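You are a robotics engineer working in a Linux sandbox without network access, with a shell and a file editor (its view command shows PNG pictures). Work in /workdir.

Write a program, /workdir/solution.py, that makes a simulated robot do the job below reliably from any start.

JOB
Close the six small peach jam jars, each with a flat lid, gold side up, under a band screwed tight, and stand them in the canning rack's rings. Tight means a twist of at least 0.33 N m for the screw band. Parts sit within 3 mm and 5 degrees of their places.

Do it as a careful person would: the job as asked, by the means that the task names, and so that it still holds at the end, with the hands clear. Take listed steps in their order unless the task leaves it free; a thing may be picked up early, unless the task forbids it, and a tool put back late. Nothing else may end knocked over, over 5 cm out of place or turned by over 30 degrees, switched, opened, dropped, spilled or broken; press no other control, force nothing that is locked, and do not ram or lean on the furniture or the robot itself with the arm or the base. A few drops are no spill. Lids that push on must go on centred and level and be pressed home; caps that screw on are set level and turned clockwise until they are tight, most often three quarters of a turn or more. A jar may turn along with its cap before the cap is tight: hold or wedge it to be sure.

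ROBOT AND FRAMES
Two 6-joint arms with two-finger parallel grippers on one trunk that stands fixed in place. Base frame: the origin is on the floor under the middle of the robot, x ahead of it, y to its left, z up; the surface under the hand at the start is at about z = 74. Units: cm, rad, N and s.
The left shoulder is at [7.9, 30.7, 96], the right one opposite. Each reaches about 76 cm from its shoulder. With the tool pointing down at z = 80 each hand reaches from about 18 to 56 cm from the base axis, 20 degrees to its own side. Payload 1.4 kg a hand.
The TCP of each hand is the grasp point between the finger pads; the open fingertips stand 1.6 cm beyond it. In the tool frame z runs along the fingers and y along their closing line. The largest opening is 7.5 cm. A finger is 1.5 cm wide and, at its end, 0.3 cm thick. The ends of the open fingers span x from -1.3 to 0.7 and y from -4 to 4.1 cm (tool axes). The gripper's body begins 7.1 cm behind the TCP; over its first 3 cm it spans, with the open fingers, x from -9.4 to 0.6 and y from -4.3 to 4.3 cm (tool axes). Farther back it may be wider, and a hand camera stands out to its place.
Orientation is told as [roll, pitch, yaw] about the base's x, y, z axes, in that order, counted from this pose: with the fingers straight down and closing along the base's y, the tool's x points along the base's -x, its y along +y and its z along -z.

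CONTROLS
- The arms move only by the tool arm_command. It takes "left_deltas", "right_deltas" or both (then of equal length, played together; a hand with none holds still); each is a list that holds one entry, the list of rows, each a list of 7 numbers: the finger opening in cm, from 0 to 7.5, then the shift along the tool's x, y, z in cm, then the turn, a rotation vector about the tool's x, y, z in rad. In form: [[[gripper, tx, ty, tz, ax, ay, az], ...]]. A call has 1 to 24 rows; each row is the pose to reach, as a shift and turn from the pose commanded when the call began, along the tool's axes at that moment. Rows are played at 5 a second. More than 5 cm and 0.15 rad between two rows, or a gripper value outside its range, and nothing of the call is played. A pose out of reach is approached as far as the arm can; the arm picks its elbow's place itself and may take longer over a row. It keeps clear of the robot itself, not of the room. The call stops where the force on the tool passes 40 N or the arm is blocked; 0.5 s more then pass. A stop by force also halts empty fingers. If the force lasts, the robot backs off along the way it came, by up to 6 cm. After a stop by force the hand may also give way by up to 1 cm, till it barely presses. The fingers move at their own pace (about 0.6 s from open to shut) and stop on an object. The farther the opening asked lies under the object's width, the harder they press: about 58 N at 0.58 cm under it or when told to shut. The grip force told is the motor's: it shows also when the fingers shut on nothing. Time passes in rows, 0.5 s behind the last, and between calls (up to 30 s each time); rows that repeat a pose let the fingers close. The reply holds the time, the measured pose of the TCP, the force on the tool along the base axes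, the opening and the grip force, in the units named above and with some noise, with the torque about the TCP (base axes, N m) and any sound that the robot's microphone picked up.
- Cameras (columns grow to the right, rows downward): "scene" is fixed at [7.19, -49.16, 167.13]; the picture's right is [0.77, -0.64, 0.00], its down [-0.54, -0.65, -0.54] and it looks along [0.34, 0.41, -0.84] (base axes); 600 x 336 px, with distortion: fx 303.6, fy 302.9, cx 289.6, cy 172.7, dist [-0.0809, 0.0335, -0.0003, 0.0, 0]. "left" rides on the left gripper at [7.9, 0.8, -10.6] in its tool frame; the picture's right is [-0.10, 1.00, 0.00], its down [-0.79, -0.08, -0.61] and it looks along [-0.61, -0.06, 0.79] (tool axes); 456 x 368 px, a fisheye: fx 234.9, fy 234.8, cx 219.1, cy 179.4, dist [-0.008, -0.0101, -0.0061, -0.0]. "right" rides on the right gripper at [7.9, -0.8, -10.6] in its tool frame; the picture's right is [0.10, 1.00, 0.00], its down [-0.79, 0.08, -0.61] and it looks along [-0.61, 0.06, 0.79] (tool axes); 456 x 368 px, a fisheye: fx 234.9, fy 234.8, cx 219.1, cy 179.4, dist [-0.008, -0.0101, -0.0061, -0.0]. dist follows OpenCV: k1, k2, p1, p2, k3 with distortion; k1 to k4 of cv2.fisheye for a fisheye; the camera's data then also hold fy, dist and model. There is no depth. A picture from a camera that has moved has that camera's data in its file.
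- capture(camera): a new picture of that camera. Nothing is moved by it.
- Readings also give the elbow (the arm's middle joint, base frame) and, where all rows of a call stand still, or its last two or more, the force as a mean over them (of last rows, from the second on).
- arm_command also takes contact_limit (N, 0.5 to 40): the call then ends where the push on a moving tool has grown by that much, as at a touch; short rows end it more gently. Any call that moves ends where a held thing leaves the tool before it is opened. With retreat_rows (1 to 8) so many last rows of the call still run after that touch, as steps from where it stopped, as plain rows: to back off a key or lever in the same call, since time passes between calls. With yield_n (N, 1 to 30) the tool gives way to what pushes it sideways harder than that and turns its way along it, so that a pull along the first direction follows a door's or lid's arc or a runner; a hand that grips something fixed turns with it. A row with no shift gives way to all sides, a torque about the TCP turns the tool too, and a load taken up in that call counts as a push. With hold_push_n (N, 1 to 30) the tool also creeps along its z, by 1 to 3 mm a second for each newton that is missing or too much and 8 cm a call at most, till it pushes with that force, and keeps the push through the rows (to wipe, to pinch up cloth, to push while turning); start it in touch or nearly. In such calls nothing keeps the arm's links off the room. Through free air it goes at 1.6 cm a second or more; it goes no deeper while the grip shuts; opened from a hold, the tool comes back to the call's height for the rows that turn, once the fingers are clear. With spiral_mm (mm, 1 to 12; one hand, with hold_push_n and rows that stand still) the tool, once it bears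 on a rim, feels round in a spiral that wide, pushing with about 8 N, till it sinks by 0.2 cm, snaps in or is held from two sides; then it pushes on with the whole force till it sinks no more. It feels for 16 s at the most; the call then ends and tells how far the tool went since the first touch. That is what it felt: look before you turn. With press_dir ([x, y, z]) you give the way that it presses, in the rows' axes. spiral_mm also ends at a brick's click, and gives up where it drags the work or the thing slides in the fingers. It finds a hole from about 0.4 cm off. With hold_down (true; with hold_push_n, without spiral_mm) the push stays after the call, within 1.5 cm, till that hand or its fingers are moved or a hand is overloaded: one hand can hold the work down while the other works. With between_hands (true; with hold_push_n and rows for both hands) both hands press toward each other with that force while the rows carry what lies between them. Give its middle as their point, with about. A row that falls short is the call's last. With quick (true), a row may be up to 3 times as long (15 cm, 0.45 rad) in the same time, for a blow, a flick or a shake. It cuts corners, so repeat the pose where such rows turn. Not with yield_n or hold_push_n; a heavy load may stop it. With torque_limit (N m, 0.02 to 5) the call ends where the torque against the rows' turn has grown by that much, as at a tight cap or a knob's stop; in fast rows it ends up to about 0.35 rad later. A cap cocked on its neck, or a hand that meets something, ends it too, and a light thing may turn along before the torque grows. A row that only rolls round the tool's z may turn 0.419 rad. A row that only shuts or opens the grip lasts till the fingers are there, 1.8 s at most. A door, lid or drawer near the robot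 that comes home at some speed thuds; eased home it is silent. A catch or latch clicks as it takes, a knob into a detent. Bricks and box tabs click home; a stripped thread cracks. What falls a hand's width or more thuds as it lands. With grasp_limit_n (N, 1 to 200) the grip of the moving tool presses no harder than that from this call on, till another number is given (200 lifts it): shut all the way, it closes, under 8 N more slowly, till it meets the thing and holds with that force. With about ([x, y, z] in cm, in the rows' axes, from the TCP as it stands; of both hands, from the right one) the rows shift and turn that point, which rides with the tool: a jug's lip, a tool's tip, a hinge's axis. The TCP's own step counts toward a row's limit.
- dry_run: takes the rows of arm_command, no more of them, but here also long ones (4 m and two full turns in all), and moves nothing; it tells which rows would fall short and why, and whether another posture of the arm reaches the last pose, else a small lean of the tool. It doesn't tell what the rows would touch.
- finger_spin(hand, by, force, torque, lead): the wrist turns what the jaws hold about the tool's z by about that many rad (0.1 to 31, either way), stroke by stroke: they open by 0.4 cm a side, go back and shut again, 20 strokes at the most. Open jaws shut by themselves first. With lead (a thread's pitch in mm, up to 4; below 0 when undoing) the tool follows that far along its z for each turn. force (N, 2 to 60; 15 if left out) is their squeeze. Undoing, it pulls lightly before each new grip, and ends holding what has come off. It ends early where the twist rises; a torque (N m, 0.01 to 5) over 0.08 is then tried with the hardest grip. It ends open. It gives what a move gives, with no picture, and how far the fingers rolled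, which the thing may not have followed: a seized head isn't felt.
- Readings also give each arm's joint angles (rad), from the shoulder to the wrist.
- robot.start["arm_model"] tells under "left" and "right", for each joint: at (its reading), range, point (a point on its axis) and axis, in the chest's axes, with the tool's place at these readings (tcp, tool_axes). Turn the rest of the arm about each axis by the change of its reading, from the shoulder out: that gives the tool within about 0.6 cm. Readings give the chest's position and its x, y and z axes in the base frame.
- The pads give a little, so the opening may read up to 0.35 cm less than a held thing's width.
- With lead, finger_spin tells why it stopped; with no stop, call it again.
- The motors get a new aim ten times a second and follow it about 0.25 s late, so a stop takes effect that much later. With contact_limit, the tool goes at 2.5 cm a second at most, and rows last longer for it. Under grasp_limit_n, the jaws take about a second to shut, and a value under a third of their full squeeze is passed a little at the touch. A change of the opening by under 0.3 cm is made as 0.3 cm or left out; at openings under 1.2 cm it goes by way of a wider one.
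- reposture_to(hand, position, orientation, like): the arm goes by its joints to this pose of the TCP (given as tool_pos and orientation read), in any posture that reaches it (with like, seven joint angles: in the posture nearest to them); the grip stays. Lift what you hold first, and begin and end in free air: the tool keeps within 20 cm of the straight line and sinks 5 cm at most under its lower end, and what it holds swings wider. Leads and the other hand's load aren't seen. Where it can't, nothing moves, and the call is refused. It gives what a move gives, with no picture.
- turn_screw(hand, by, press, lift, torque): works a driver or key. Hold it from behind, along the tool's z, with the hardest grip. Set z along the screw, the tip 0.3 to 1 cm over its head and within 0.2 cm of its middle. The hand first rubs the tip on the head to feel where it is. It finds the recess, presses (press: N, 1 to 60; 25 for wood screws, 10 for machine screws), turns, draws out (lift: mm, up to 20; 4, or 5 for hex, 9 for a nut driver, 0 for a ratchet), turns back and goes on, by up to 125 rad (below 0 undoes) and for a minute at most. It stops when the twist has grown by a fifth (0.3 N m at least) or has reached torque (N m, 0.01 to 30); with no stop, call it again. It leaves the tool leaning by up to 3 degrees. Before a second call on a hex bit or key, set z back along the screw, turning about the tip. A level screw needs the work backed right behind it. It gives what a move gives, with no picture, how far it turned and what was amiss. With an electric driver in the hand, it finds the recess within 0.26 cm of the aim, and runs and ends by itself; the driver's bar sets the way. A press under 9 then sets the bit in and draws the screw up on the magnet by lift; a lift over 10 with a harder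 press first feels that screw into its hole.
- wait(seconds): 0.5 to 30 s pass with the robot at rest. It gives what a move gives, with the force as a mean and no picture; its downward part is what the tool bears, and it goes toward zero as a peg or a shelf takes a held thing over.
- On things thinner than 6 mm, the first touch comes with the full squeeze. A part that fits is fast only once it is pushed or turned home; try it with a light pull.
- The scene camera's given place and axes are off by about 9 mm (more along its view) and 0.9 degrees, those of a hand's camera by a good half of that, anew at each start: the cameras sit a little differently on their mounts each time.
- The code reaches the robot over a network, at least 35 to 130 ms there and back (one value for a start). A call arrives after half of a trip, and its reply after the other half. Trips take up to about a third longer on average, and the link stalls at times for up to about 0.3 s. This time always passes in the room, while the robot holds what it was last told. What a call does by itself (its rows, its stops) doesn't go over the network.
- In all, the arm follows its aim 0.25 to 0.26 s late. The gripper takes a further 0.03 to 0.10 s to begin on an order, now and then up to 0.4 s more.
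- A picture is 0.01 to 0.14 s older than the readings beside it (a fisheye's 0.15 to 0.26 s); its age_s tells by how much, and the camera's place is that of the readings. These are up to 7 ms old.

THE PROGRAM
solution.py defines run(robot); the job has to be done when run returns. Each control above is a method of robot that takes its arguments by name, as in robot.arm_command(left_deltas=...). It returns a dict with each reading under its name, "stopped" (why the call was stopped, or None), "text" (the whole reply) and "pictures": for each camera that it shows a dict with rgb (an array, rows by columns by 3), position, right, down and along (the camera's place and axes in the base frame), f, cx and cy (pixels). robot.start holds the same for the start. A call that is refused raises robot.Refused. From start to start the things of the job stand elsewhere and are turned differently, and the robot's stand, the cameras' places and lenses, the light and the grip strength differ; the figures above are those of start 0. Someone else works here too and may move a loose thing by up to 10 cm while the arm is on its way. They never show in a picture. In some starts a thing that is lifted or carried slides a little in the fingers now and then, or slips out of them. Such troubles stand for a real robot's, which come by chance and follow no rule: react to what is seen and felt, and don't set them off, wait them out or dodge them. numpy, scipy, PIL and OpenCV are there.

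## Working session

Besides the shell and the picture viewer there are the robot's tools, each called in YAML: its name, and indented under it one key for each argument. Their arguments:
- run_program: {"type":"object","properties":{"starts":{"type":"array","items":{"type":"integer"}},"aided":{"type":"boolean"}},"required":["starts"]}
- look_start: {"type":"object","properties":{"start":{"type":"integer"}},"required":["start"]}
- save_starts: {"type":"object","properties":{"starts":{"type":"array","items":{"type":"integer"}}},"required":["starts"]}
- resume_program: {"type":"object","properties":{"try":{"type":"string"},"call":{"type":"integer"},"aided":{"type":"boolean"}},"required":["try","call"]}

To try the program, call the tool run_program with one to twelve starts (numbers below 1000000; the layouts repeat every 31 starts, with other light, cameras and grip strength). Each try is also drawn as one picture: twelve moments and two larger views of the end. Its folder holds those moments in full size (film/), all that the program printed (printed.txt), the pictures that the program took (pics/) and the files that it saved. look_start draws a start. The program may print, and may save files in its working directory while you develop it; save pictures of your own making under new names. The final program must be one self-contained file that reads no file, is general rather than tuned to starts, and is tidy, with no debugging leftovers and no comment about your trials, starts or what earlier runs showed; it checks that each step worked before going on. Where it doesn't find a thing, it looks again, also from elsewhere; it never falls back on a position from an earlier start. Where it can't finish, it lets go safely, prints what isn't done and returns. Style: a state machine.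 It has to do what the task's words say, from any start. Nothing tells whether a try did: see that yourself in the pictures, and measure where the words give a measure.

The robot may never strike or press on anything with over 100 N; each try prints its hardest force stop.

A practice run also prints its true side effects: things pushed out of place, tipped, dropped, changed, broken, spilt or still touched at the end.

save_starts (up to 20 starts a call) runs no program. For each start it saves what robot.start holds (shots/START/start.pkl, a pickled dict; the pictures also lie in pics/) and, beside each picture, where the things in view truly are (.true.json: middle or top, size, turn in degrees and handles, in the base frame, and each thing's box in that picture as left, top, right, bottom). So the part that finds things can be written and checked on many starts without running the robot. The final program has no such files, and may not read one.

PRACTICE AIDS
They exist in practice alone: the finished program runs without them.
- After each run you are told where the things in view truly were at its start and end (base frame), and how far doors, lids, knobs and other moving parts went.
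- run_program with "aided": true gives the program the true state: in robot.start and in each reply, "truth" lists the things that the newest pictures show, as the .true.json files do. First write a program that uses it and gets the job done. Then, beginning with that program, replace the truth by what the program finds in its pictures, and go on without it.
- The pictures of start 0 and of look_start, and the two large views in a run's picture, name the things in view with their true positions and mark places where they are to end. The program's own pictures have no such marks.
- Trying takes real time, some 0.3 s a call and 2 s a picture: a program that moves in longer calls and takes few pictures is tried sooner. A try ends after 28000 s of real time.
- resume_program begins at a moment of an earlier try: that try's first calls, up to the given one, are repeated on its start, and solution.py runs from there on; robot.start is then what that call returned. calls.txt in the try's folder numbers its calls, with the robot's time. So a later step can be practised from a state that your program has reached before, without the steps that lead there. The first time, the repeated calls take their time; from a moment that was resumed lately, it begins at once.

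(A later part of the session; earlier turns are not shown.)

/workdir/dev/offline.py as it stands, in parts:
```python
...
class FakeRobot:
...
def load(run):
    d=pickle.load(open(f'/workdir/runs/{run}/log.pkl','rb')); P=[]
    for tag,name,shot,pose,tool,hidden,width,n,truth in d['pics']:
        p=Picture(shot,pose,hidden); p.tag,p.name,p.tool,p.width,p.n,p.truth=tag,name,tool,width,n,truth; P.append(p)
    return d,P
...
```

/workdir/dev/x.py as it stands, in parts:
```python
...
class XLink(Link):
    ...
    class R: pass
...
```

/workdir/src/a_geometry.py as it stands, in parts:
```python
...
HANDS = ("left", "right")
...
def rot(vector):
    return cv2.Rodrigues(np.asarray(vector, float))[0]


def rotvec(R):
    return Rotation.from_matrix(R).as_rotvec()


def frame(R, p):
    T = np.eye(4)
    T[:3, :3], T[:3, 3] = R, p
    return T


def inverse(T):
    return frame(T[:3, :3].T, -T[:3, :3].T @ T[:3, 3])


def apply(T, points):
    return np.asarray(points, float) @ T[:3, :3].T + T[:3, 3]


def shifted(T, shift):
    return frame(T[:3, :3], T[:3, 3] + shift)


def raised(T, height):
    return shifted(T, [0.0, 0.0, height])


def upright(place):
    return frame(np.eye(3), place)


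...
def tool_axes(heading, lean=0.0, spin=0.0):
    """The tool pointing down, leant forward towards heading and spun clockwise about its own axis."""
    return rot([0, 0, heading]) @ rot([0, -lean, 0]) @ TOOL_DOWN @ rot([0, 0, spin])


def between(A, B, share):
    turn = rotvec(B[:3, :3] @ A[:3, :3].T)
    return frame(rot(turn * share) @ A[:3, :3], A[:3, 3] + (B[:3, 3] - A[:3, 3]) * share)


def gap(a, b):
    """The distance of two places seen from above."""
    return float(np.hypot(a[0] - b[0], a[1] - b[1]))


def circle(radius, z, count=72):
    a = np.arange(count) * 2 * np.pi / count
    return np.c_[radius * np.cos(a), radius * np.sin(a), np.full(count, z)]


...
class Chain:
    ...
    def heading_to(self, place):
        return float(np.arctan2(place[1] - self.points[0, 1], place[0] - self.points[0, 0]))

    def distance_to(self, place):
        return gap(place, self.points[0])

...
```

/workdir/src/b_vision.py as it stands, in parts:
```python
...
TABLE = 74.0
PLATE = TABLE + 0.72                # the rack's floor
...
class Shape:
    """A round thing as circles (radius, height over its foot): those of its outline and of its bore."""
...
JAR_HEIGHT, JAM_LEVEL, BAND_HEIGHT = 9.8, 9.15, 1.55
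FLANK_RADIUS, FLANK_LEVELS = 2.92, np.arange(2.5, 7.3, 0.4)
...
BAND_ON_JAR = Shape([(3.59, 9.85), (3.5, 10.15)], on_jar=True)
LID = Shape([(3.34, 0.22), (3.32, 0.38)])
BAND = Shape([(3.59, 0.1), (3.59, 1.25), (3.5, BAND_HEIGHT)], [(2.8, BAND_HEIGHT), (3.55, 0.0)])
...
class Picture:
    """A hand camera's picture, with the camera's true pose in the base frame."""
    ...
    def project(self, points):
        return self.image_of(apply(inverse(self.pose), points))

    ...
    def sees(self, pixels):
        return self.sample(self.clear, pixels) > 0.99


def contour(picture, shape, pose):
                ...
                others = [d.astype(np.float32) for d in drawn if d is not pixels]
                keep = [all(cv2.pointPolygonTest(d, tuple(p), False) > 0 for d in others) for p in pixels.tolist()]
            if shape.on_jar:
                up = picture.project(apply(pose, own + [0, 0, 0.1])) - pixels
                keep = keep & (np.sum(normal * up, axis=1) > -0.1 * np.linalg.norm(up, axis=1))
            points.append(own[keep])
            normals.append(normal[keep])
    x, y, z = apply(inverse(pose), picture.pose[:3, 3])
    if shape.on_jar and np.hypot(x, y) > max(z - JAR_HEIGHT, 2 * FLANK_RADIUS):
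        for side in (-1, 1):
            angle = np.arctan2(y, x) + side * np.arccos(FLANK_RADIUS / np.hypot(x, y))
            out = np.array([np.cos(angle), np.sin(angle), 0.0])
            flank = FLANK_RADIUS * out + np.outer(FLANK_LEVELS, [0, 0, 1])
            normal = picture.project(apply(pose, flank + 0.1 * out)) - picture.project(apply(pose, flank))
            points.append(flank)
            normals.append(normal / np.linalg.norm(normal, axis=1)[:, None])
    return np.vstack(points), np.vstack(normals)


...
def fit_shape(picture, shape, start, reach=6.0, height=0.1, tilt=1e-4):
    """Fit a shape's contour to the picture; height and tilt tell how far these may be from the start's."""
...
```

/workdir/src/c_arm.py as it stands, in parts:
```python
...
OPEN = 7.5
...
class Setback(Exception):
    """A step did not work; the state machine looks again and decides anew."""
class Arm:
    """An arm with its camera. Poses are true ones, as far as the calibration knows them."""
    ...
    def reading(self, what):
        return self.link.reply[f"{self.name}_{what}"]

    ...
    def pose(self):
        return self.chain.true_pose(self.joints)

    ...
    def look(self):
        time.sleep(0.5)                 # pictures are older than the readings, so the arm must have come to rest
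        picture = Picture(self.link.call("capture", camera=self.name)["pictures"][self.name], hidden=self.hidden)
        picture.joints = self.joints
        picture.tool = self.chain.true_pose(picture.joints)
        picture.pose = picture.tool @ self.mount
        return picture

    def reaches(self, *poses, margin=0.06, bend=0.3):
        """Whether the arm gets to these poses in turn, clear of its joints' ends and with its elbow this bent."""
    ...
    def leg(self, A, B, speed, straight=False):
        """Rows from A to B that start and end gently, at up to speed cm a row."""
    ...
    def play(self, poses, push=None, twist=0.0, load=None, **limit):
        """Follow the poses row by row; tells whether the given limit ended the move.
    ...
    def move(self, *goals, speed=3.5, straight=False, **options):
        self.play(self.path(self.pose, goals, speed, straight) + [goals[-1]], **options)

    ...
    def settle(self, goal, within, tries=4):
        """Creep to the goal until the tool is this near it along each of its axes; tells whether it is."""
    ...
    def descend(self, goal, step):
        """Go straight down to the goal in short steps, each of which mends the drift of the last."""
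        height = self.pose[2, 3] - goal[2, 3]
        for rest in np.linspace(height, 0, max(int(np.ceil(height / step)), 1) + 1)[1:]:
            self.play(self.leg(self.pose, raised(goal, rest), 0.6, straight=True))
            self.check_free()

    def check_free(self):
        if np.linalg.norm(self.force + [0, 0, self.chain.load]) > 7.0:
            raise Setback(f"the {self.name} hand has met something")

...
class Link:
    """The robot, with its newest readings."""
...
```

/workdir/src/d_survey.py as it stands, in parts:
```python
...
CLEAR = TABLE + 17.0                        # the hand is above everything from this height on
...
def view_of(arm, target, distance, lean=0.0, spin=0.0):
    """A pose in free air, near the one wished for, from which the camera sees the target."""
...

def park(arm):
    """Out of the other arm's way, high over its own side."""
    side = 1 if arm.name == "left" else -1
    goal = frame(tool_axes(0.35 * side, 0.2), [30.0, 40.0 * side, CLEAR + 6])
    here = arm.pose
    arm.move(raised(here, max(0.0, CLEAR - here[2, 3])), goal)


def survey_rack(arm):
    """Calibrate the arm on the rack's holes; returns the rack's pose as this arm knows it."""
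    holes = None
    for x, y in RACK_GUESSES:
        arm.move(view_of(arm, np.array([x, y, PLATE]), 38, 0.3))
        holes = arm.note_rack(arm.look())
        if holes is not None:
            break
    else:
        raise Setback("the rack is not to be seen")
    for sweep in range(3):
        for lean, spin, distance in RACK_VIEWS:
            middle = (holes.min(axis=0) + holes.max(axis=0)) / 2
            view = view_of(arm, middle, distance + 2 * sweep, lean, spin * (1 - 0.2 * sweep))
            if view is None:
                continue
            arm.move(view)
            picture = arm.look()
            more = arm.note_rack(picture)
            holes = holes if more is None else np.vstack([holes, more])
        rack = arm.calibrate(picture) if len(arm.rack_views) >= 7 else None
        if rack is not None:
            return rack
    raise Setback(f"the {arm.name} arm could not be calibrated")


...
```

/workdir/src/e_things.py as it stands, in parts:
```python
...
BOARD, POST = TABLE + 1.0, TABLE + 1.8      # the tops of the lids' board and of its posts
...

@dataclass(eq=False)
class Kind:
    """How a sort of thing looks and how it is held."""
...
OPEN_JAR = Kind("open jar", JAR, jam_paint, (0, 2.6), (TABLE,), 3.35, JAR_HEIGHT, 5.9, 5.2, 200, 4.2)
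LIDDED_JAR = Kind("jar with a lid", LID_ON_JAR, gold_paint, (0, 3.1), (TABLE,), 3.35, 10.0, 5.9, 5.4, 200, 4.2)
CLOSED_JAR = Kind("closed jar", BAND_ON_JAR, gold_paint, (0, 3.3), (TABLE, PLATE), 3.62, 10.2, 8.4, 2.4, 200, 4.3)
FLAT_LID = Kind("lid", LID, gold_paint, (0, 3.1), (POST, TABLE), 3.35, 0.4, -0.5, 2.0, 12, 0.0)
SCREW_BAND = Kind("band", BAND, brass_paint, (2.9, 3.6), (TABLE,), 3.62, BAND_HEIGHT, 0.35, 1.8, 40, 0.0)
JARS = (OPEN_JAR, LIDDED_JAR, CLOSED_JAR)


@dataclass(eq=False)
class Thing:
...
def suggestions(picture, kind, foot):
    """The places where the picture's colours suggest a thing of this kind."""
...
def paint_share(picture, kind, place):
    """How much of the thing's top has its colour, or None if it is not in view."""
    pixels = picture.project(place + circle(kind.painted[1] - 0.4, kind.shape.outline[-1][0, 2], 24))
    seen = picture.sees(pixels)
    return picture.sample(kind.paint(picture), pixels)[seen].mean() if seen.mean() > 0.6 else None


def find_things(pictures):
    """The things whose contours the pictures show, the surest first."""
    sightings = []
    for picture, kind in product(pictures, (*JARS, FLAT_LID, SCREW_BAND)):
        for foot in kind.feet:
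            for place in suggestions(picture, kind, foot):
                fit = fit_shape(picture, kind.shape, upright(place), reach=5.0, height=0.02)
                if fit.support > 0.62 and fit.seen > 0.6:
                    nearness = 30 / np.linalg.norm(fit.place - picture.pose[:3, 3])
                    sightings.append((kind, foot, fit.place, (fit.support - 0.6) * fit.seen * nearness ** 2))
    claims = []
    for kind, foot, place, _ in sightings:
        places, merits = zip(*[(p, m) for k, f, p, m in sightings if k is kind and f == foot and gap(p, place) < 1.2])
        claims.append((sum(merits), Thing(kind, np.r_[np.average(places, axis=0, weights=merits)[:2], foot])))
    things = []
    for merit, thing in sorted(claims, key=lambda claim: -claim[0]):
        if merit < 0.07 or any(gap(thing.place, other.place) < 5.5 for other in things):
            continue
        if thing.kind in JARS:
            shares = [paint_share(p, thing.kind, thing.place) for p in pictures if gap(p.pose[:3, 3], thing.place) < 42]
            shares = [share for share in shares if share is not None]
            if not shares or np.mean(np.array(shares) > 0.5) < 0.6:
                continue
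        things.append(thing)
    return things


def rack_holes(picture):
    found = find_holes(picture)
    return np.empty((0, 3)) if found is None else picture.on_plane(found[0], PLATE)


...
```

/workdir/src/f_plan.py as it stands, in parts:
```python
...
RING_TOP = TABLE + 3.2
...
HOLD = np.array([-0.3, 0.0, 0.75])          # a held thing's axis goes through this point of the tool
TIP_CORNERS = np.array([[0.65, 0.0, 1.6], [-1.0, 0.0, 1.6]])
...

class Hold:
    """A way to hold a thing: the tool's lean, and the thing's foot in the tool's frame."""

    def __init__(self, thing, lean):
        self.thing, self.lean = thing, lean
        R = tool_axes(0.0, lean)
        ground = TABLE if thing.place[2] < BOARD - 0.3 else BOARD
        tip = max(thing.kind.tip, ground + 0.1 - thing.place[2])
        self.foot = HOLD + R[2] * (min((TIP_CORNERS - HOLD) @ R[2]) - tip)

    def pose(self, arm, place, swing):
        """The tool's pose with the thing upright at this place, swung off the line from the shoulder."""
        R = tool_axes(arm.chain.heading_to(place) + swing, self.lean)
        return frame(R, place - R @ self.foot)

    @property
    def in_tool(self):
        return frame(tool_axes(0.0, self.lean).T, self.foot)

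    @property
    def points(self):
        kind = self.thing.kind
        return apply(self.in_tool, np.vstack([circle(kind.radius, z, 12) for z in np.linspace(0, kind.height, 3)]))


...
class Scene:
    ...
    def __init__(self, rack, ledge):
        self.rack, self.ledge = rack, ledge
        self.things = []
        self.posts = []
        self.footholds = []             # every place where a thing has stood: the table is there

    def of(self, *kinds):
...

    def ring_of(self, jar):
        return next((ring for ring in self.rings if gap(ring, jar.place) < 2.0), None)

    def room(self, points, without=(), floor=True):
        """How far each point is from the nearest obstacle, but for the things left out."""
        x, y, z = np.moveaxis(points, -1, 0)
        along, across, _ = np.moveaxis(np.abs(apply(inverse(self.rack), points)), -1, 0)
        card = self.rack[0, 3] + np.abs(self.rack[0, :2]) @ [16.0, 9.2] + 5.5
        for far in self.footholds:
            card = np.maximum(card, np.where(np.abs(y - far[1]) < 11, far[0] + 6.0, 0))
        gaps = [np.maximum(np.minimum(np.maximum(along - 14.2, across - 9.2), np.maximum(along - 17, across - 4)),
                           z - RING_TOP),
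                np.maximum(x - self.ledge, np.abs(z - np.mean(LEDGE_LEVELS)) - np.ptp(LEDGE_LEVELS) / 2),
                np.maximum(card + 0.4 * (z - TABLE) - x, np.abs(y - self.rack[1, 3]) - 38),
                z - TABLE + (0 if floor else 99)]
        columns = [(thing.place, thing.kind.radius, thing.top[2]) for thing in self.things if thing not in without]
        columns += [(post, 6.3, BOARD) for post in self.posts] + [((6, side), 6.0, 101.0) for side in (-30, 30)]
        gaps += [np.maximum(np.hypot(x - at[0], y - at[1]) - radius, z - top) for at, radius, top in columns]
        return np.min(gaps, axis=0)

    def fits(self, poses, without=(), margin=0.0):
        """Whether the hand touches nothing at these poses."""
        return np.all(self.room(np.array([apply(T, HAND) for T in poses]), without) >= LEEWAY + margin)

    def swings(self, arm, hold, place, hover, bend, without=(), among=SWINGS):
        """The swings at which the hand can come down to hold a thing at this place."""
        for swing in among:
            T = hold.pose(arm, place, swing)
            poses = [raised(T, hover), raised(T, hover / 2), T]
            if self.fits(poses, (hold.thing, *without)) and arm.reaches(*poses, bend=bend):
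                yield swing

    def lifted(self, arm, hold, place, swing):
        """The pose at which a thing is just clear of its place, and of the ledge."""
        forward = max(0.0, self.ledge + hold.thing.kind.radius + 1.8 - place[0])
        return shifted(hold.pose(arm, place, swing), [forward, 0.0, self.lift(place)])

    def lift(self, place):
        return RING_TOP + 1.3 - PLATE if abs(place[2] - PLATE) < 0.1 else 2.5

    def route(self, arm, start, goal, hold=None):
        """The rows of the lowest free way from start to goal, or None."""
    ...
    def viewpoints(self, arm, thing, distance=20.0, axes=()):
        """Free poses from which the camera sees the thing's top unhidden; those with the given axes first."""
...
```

```bash
cd /workdir && cat > tmp/t35.py <<'E'
exec(open('dev/offline.py').read())
rel={'jam jar':[],'lid':[],'band':[]}; racks=[]
for s in range(20):
    seen={}
    for f in glob.glob(f'shots/{s}/pics/*.true.json'):
        J=json.load(open(f)); J=J if isinstance(J,list) else J.get('things',J.get('truth'))
        for t in J: seen[t['name'],tuple(np.round(t['centre'],0))]=t
    r=np.array([t['centre'][:2] for t in seen.values() if 'rack' in t['name']][0]); racks.append(r)
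    for t in seen.values():
        for k in rel:
            if k in t['name']: rel[k].append(t['centre'][:2]-r)
for k,v in rel.items(): v=np.array(v); print(k,len(v),v.min(0),v.max(0))
racks=np.array(racks); print(racks.round(0).tolist())
c=pickle.load(open('cache/0.pkl','rb')); link=Link(FakeRobot(c['start'])); arms=[Arm(link,h) for h in HANDS]
for a in arms: a.chain.offsets,a.chain.base,a.mount,a.hidden=c[a.name]
G0=np.array([(x,y) for x in np.arange(-27,31,4.) for y in np.arange(-58,60,4.)])
G0=G0[(G0[:,0]<np.where(G0[:,1]>8,28,20))&((np.abs(G0[:,1])>10)|(G0[:,0]<-12))]; isj=G0[:,1]>8
RS=[(35,0),(36,18),(45,9),(54,0),(54,18)]
C=[]
for a in arms:
    p=Picture(c['start']['pictures'][a.name],hidden=a.hidden); side=1 if a.name=='left' else -1
    for x,y,spin in product(range(-18,25,8),range(0,51,10),(-1.2,0,1.2)):
        y=y*side; out=[]
        for r in RS:
            G=G0+r; t=np.array([max(x+r[0],27),y+r[1],TABLE]); V=view_of(a,t,36,0.0,spin)
            if V is None: out.append(np.zeros(len(G))); continue
            p.pose=V@a.mount; cam=p.pose[:3,3]
            def q(z):
                P=np.c_[G,np.full(len(G),z)][:,None]+circle(4.2,0,8); u=p.project(P); ok=p.sees(u).all(1); d=np.hypot(*(G-cam[:2]).T)/(cam[2]-z)
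                return ok*np.clip(1.8-d,0,1)*np.where(G[:,0]<24,np.clip((cam[0]-16)/10,0,1),1)
            out.append(np.where(G[:,0]<18,9,np.where(isj,np.minimum(q(83.5),q(76)*2),q(75))))
        C.append(((a.name,x,y,spin),np.concatenate(out)))
Q=np.array([q for _,q in C]); print(Q.shape); GG=np.vstack([G0+r for r in RS])
def cost(t): return np.exp(-1.5*t).sum(-1)
for N in (12,14):
    sel=[]
    for i in range(N): sel.append(int(np.argmin(cost(Q[sel].sum(0)+Q))))
    for it in range(5):
        for i in range(N): sel[i]=int(np.argmin(cost(Q[sel[:i]+sel[i+1:]].sum(0)+Q)))
    t=Q[sel].sum(0); print(N,np.percentile(t,[0,1,2,10,50]).round(2),sorted(C[i][0] for i in sel)); print(GG[np.argsort(t)[:8]].tolist())
E
python tmp/t35.py
```

```text
jam jar 120 [-23.3  -7.3] [33.8 54. ]
lid 120 [ -9.5 -49.4] [ 21.7 -18.7]
band 60 [-22.4 -51.4] [19.4 37. ]
[[51.0, 4.0], [55.0, 14.0], [45.0, 16.0], [49.0, 9.0], [52.0, 10.0], [49.0, 9.0], [42.0, 15.0], [38.0, 5.0], [45.0, 3.0], [50.0, 9.0], [43.0, 9.0], [43.0, 19.0], [48.0, -1.0], [34.0, 11.0], [41.0, 20.0], [50.0, 20.0], [44.0, 5.0], [48.0, -1.0], [40.0, 14.0], [44.0, -2.0]]
(216, 1680)
12 [0.   0.27 0.5  0.97 2.41] [('left', -18, 40, -1.2), ('left', -10, 30, 0), ('left', -10, 40, 1.2), ('left', -2, 30, -1.2), ('left', -2, 30, 1.2), ('left', -2, 50, -1.2), ('left', 6, 20, 1.2), ('left', 14, 30, 1.2), ('right', -18, -30, 0), ('right', -10, -40, 0), ('right', -2, -50, -1.2), ('right', -2, -30, 1.2)]
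[[32.0, 14.0], [27.0, 28.0], [27.0, -40.0], [20.0, 54.0], [27.0, -36.0], [20.0, 58.0], [31.0, 58.0], [79.0, 76.0]]
14 [0.   0.49 0.7  1.25 2.81] [('left', -18, 30, 0), ('left', -18, 40, 1.2), ('left', -18, 50, -1.2), ('left', -2, 10, 1.2), ('left', -2, 30, -1.2), ('left', -2, 30, 1.2), ('left', -2, 50, -1.2), ('left', 6, 40, 1.2), ('left', 14, 30, 1.2), ('right', -18, -40, 0), ('right', -10, -40, -1.2), ('right', -10, -40, 1.2), ('right', -10, -30, 0), ('right', -2, -30, 1.2)]
[[20.0, 54.0], [79.0, 76.0], [20.0, 50.0], [18.0, 63.0], [79.0, 72.0], [20.0, -58.0], [18.0, 35.0], [18.0, 39.0]]
```

```bash
cd /workdir && ls runs/012_start9 runs/012_start9/pics | head -30; cat runs/012_start9/pics/$(ls runs/012_start9/pics | sed -n 8p | sed 's/\..*//').json | head -c 700; echo; tail -5 runs/012_start9/calls.txt | cut -c1-200; du -sh runs; df -h /workdir | tail -1
cat > tmp/t36.py <<'E'
exec(open('dev/offline.py').read())
c=pickle.load(open('cache/0.pkl','rb')); link=Link(FakeRobot(c['start'])); arms=L,R=[Arm(link,h) for h in HANDS]
for lean in (0.9,1.05,1.2,1.35,1.57):
    o=[]
    for z in (86,88,91,94,97,100):
        ok=[r for r in range(20,85) if L.reaches(frame(tool_axes(-1.0,lean),[6+r*np.cos(-1),30+r*np.sin(-1),z]),margin=.1,bend=.4)]
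        o.append(f'z{z}:{min(ok)}-{max(ok)}')
    print(lean,*o)
for z in (92,94,96,98,100,102):
    ok=[r for r in range(10,55) if R.reaches(*[frame(tool_axes(0.3+s),[6+r*np.cos(.3),-30+r*np.sin(.3),z]) for s in np.linspace(1.2,-1.6,8)])]
    print(z,ok[:1],ok[-1:])
E
python tmp/t36.py
```

```text
runs/012_start9:
calls.txt
film
film.png
log.pkl
pics
printed.txt
solution.py

runs/012_start9/pics:
000_left.json
000_left.png
000_right.json
000_right.png
000_scene.json
000_scene.png
005_left.json
005_left.png
008_left.json
008_left.png
011_left.json
011_left.png
014_left.json
014_left.png
017_left.json
017_left.png
022_left.json
022_left.png
027_left.json
027_left.png
{"position": [23.78, 18.42, 99.77], "right": [0.6227, 0.7824, -0.0], "down": [0.3874, -0.3084, 0.8687], "along": [0.6797, -0.541, -0.4952], "f": 234.9, "cx": 219.1, "cy": 179.4, "fy": 234.8, "dist": [-0.008, -0.0101, -0.0061, -0.0], "model": "fisheye", "age_s": 0.178}
83 119.3 s arm_command
84 119.4 s capture
85 120.5 s arm_command
86 122.3 s arm_command
87 122.4 s capture
681M	runs
/dev/vda        252G  2.8G   79G   4% /
0.9 z86:26-68 z88:22-68 z91:20-67 z94:20-66 z97:20-65 z100:20-64
1.05 z86:30-71 z88:29-71 z91:23-70 z94:20-70 z97:20-69 z100:20-68
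1.2 z86:34-74 z88:33-74 z91:31-73 z94:21-73 z97:20-72 z100:20-71
1.35 z86:39-75 z88:36-75 z91:35-75 z94:33-75 z97:28-74 z100:22-74
1.57 z86:55-77 z88:53-77 z91:49-77 z94:41-77 z97:36-77 z100:34-76
92 [10] [43]
94 [10] [41]
96 [10] [39]
98 [13] [36]
100 [17] [32]
102 [] []
```

```bash
cd /workdir && python - <<'E'
import re
def sub(path,a,b):
    s=open(path).read(); assert s.count(a)==1,(path,a,s.count(a)); open(path,'w').write(s.replace(a,b))
sub('src/b_vision.py',"LID = Shape([(3.34, 0.22)","JAR_BODY = Shape([], on_jar=True)\nLID = Shape([(3.34, 0.22)")
sub('src/b_vision.py',"    if shape.on_jar and np.hypot(x, y) > max(z - JAR_HEIGHT, 2 * FLANK_RADIUS):",
 "    if shape.on_jar and (not points or np.hypot(x, y) > max(z - JAR_HEIGHT, 2 * FLANK_RADIUS)):")
sub('src/b_vision.py',"np.arccos(FLANK_RADIUS / np.hypot(x, y))","np.arccos(min(FLANK_RADIUS / np.hypot(x, y), 0.9))")
s=open('src/e_things.py').read()
a=s.index('def find_things'); b=s.index('def rack_holes')
s=s[:a]+'''def sight_things(picture):
    """What a picture may show: each a kind, a level, a place and a merit."""
    for kind in KINDS:
        for foot in kind.feet:
            for place in suggestions(picture, kind, foot):
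                fit = fit_shape(picture, kind.shape, upright(place), reach=5.0, height=0.02)
                if fit.support > 0.55 and fit.seen > 0.6:
                    nearness = 30 / np.linalg.norm(fit.place - picture.pose[:3, 3])
                    yield kind, foot, fit.place, (fit.support - 0.53) * fit.seen * nearness ** 2


def find_things(pictures, sightings):
    """The things on which the pictures agree, the surest first."""
    claims = []
    for kind, foot, place, _ in sightings:
        places, merits = zip(*[(p, m) for k, f, p, m in sightings if k is kind and f == foot and gap(p, place) < 1.2])
        claims.append((sum(merits), Thing(kind, np.r_[np.average(places, axis=0, weights=merits)[:2], foot])))
    things = []
    for merit, thing in sorted(claims, key=lambda claim: -claim[0]):
        if merit < 0.1 or any(gap(thing.place, other.place) < 5.5 for other in things):
            continue
        if thing.kind in JARS:
            shares = [paint_share(p, thing.kind, thing.place) for p in pictures if gap(p.pose[:3, 3], thing.place) < 42]
            shares = [share for share in shares if share is not None]
            if not shares or np.mean(np.array(shares) > 0.5) < 0.6:
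                continue
        things.append(thing)
    return things


'''+s[b:]
s=s.replace("JARS = (OPEN_JAR, LIDDED_JAR, CLOSED_JAR)\n","JARS = (OPEN_JAR, LIDDED_JAR, CLOSED_JAR)\nKINDS = (*JARS, FLAT_LID, SCREW_BAND)\n")
open('src/e_things.py','w').write(s)

s=open('src/f_plan.py').read()
a=s.index('class Hold:'); b=s.index('@dataclass\nclass Move')
s=s[:a]+'''class Hold:
    """A thing and its pose in the tool's frame."""

    def __init__(self, thing, lean, tip=None):
        self.thing = thing
        R = tool_axes(0.0, lean)
        if tip is None:
            ground = TABLE if thing.place[2] < BOARD - 0.5 else BOARD
            tip = max(thing.kind.tip, ground + 0.1 - thing.place[2])
        self.in_tool = frame(R.T, HOLD + R[2] * (min((TIP_CORNERS - HOLD) @ R[2]) - tip))
        self.origin = None              # the place and the swing at which it was taken

    def pose(self, arm, place, swing):
        """The tool's pose with the thing upright at this place, swung off the line from the shoulder."""
        return frame(rot([0, 0, arm.chain.heading_to(place) + swing]), place) @ inverse(self.in_tool)

    @property
    def points(self):
        kind = self.thing.kind
        return apply(self.in_tool, np.vstack([circle(kind.radius, z, 12) for z in np.linspace(0, kind.height, 3)]))


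'''+s[b:]
s=s.replace('''    def ring_of(self, jar):
        return next((ring for ring in self.rings if gap(ring, jar.place) < 2.0), None)
''','''    def ring_at(self, place):
        return next((ring for ring in self.rings if gap(ring, place) < 2.0), None)
''')
s=s.replace("return RING_TOP + 1.3 - PLATE if abs(place[2] - PLATE) < 0.1 else 2.5","return 2.5 if self.ring_at(place) is None else RING_TOP + 1.3 - PLATE")
s=s.replace('''        self.posts = []
''','''        self.posts = []
        self.barriers = []              # upright columns to keep out of: place, radius and top
''')
s=s.replace("        gaps += [np.maximum(np.hypot(x - at[0], y - at[1]) - radius, z - top) for at, radius, top in columns]",
"        gaps += [np.maximum(np.hypot(x - at[0], y - at[1]) - radius, z - top) for at, radius, top in columns + self.barriers]")
open('src/f_plan.py','w').write(s)
E
cat > src/g_skills.py <<'E'
# ---------------------------------------------------------------- handling the things

LID_SEAT = 9.7          # heights over a jar's foot: of its lid's foot,
THREAD_START = 9.3      # of a band's foot where its thread begins to take,
THREAD_END = 8.6        # and where it is home
THREAD_PITCH = 0.62
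TWIST = 0.65            # N m as the wrist reads it, which leaves a margin for its friction
VICE_LEAN, VICE_TIP = np.pi / 2, 1.3


def go(scene, arm, goal):
    rows = scene.route(arm, arm.pose, goal, arm.hold)
    if rows is None:
        raise Setback(f"the {arm.name} arm finds no free way")
    arm.play(rows + [goal])


def go_home(scene, arm):
    home = home_of(arm)
    if np.linalg.norm(arm.pose[:3, 3] - home[:3, 3]) > 2.0:
        go(scene, arm, home)


def held_pose(arm):
    return arm.pose @ arm.hold.in_tool


def locate(scene, arm, thing, axes=()):
    """Measure a thing's place from close by, from several sides if need be; returns the picture that told."""
    cameras = []
    for view in scene.viewpoints(arm, thing, axes=axes):
        camera = apply(view, arm.mount[:3, 3])
        if any(np.linalg.norm(camera - other) < 7.0 for other in cameras) or not scene.route(arm, arm.pose, view, arm.hold):
            continue
        go(scene, arm, view)
        picture = arm.look()
        fit = fit_shape(picture, thing.kind.shape, upright(thing.place), reach=12.0)
        painted = paint_share(picture, thing.kind, fit.place) or 0.0
        if fit.support > 0.6 and fit.seen > 0.6 and painted > 0.4 and gap(fit.place, thing.place) < 1.5:
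            thing.place = fit.place
            return picture
        cameras.append(camera)
        if len(cameras) == 3:
            break
    raise Setback(f"the {thing.kind.name} is not where it was")


def last_look(picture, thing):
    """Make sure from just above that the thing is still in its place; returns where it appears."""
    shape = JAR_BODY if thing.kind in JARS else thing.kind.shape
    fit = fit_shape(picture, shape, upright(thing.place), reach=9.0)
    if fit.support < 0.35 or gap(fit.place, thing.place) > 1.0:
        raise Setback(f"the {thing.kind.name} has moved")
    return fit.place


def check_hold(arm, picture):
    """Measure how a held lid or band sits in the fingers."""
    hold = arm.hold
    expected = picture.tool @ hold.in_tool
    fit = fit_shape(picture, hold.thing.kind.shape, expected, reach=12.0, height=0.25, tilt=0.06)
    if fit.support < 0.4:
        raise Setback(f"the {hold.thing.kind.name} does not sit well in the fingers")
    slid = np.linalg.norm(rotvec(fit.pose[:3, :3] @ expected[:3, :3].T)) > 0.05
    hold.in_tool = inverse(picture.tool) @ (fit.pose if slid else frame(expected[:3, :3], fit.place))


def check_width(arm, kind):
    if abs(arm.width - (2 * kind.radius - 0.15)) > 0.3:
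        raise Setback(f"the {arm.name} hand does not hold the {kind.name}")


def grasp(scene, arm, hold, swing):
    """Come down on a thing and grip it where it stands."""
    thing, kind = hold.thing, hold.thing.kind
    locate(scene, arm, thing, axes=[hold.pose(arm, thing.place, swing)[:3, :3]])
    hover = raised(hold.pose(arm, thing.place, swing), kind.hover)
    go(scene, arm, hover)
    arm.settle(hover, [0.2, 0.1, 0.2])
    seen = last_look(arm.look(), thing)
    across = hover[:3, 1]
    thing.place = thing.place + across * np.clip((seen - thing.place) @ across, -0.2, 0.2) if kind in JARS else seen
    goal = hold.pose(arm, thing.place, swing)
    arm.settle(raised(goal, kind.hover), [0.2, 0.05, 0.2])
    arm.descend(goal, 1.8)
    arm.settle(goal, [0.2, 0.15, 0.12])
    arm.grip(0.0, kind.squeeze)
    check_width(arm, kind)
    hold.in_tool[:3, 3] = apply(inverse(arm.pose), thing.place) * [1, 0, 1]
    hold.origin = thing.place, swing
    arm.hold = hold


def lift(scene, arm):
    hold = arm.hold
    arm.move(scene.lifted(arm, hold, *hold.origin), speed=1.0, straight=True, load=hold.thing.kind.weight)
    check_width(arm, hold.thing.kind)


def take(scene, arm, hold, swing):
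    grasp(scene, arm, hold, swing)
    lift(scene, arm)
    if hold.thing.kind not in JARS:
        check_hold(arm, arm.look())


def let_go(arm, height):
    arm.grip(OPEN)
    arm.hold = None
    arm.move(raised(arm.pose, height), speed=1.0, straight=True, load=0.0)


def set_down(scene, arm, place, swing):
    """Carry the held thing to a place, let it bear the weight, and withdraw."""
    hold, kind = arm.hold, arm.hold.thing.kind
    go(scene, arm, scene.lifted(arm, hold, place, swing))
    check_width(arm, kind)
    goal = hold.pose(arm, place, swing)
    arm.settle(raised(goal, scene.lift(place) - 0.6), 0.1)
    arm.descend(raised(goal, 0.3), 1.0)
    arm.settle(raised(goal, 0.3), 0.1)
    arm.play([raised(goal, z) for z in (0.15, 0.0, -0.1, -0.15, -0.15)], load=0.0)
    hold.thing.place = np.r_[held_pose(arm)[:2, 3], place[2]]
    let_go(arm, kind.hover)


def hover_over(scene, arm, jar, height, swing):
    """Bring the held lid or band exactly over a jar, with its foot this high over the jar's."""
    hold = arm.hold
    check_hold(arm, locate(scene, arm, jar, axes=[hold.pose(arm, jar.place, swing)[:3, :3]]))
    go(scene, arm, hold.pose(arm, jar.place + [0, 0, height + 1.2], swing))
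    picture = arm.look()
    last_look(picture, jar)
    arm.settle(hold.pose(arm, jar.place + [0, 0, height], swing), 0.06, tries=6)


def press_down(arm, push):
    """Press with the held thing where it is; returns the height that its foot comes to."""
    arm.play([arm.pose] * 3, push=[push / 2, push, push])
    return held_pose(arm)[2, 3]


def ease_off(arm):
    arm.play([arm.pose] * 2, push=0.0)
    arm.aim = None


def lay_lid(scene, arm, jar, swing):
    hold = arm.hold
    hover_over(scene, arm, jar, LID_SEAT + 0.6, swing)
    arm.move(hold.pose(arm, jar.place + [0, 0, LID_SEAT], swing), speed=0.3, straight=True)
    scene.things.remove(hold.thing)
    jar.kind = LIDDED_JAR
    let_go(arm, 3.0)


def seat_band(scene, arm, jar, swing):
    """Set the held band level over the lid, down on the jar's thread."""
    hold = arm.hold
    for _ in range(3):
        hover_over(scene, arm, jar, LIDDED_JAR.height + 0.4, swing)
        arm.descend(hold.pose(arm, jar.place + [0, 0, THREAD_START], swing), 0.4)
        height = press_down(arm, 8.0) - jar.place[2]
        if abs(height - THREAD_START) < 0.35:
            return
        ease_off(arm)
        arm.move(raised(arm.pose, 2.5), speed=1.0, straight=True)
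    raise Setback("the band does not go over the lid")


def turn_band(arm, swings, push):
    """Turn the held band through these swings, about its own axis and along its thread."""
    start = held_pose(arm)[:3, 3]
    count = int(np.ceil(abs(swings[-1] - swings[0]) / 0.12))
    steps = [*np.linspace(swings[0], swings[-1], count + 1)[1:], swings[-1]]
    arm.play([arm.hold.pose(arm, start + [0, 0, (swing - swings[0]) * THREAD_PITCH / (2 * np.pi)], swing) for swing in steps],
             push=push, twist=0.05)
    return start[2] - held_pose(arm)[2, 3]


def vice_poses(arm, jar, place, swing):
    """The poses by which a level hand comes to a jar in the air: its entry, its halt and its grip."""
    grip = Hold(jar, VICE_LEAN, VICE_TIP).pose(arm, place, swing)
    back = -grip[:3, 2]
    entry = shifted(Hold(jar, VICE_LEAN - 0.25, VICE_TIP).pose(arm, place, swing), 15.0 * back + [0, 0, 2.0])
    return entry, shifted(grip, 5.5 * back), grip


def plan_meeting(scene, turner, holder, jar):
    """Where one hand can hold the jar by its band in the air and the other by its body."""
    places = np.array(list(product(np.arange(24.0, 45.0, 2.0), np.arange(-42.0, -10.0, 2.0), (TABLE + 12, TABLE + 14))))
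    costs = [gap(p, jar.place) / 4 + abs(holder.chain.distance_to(p) - 62) + abs(turner.chain.distance_to(p) - 28) + p[2]
             for p in places]
    for place, swing in product(places[np.argsort(costs)[:80]], (0.0, 0.15, -0.15)):
        entry, halt, grip = vice_poses(holder, jar, place, swing)
        poses = [entry, between(entry, halt, 0.5), halt, grip]
        if scene.fits(poses, (jar,), margin=1.0) and holder.reaches(*poses, margin=0.08):
            stroke = scene.stroke(turner, turner.hold, place, (jar,))
            if len(stroke) >= 16:
                return place, swing, stroke
    raise Setback("the hands find no place to meet")


def grip_jar_body(holder, jar, place, swing):
    """Close the level hand, from its halt, round the jar that the other hand holds out."""
    for _ in range(2):
        holder.settle(vice_poses(holder, jar, place, swing)[1], [0.15, 0.08, 0.2])
        fit = fit_shape(holder.look(), JAR_BODY, upright(place), reach=14.0, height=0.01)
        if fit.support < 0.4 or gap(fit.place, place) > 1.5:
            raise Setback("the jar does not hang from its band")
        place = fit.place
    _, halt, grip = vice_poses(holder, jar, place, swing)
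    holder.settle(halt, [0.15, 0.08, 0.2])
    for share in (0.35, 0.7, 1.0):
        holder.play(holder.leg(holder.pose, between(halt, grip, share), 0.8, straight=True))
        holder.check_free()
    holder.settle(grip, [0.2, 0.15, 0.2])
    holder.grip(0.0)
    check_width(holder, OPEN_JAR)


def twist_band(turner, stroke):
    """Turn the band on the held jar till it is tight or the stroke ends; tells whether it is tight."""
    hold, start = turner.hold, held_pose(turner)[:3, 3]

    def pose(swing):
        return hold.pose(turner, start + [0, 0, (swing - stroke[0]) * THREAD_PITCH / (2 * np.pi)], swing)

    def swing_now():
        turn = held_pose(turner)[:2, 0]
        return (np.arctan2(turn[1], turn[0]) - turner.chain.heading_to(start) + np.pi) % (2 * np.pi) - np.pi

    if not turner.play([pose(swing) for swing in np.arange(stroke[0], stroke[-1] + 0.3, -0.06)[1:]], torque_limit=0.25):
        return False
    tight = False
    for swing in np.arange(swing_now() - 0.04, stroke[-1], -0.04):
        turner.play([pose(swing)] * 3, push=0.0)
        tight = turner.reading("wrist_torque")[2] > TWIST
        if tight:
            break
    ease_off(turner)
    return tight


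def tighten(scene, turner, holder):
    """Screw the band tight in the air: one hand turns it while the other holds the jar."""
    jar = turner.hold.thing
    place, swing, stroke = plan_meeting(scene, turner, holder, jar)
    entry, halt, _ = vice_poses(holder, jar, place, swing)
    start = turner.hold.pose(turner, place, stroke[0])
    go(scene, turner, start)
    scene.barriers = [(place, 11.0, TABLE + 60)]
    try:
        go(scene, holder, entry)
        for _ in range(4):
            turner.move(start)
            turner.settle(start, 0.15)
            holder.move(halt, speed=2.0, straight=True)
            try:
                grip_jar_body(holder, jar, place, swing)
                jar.tight = twist_band(turner, stroke)
            finally:
                holder.grip(OPEN)
                holder.move(halt, speed=1.0, straight=True)
                holder.move(entry, speed=2.0, straight=True)
            if jar.tight:
                return
        raise Setback("the band does not get tight")
    finally:
        go_home(scene, holder)
        scene.barriers = []


E
python - <<'E'
s=open('/workdir/src/d_survey.py').read()
a=s.index('def park(arm)'); b=s.index('def survey_rack')
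s=s[:a]+'''def home_of(arm):
    """Out of the other arm's way, high over its own side."""
    heading, place = (0.6, [28.0, 45.0]) if arm.name == "left" else (-0.9, [23.0, -52.0])
    return frame(tool_axes(heading, 0.2), [*place, CLEAR + 6])


def park(arm):
    here = arm.pose
    arm.move(raised(here, max(0.0, CLEAR - here[2, 3])), home_of(arm))


'''+s[b:]
open('/workdir/src/d_survey.py','w').write(s)
E
```

```text
(no output)
```

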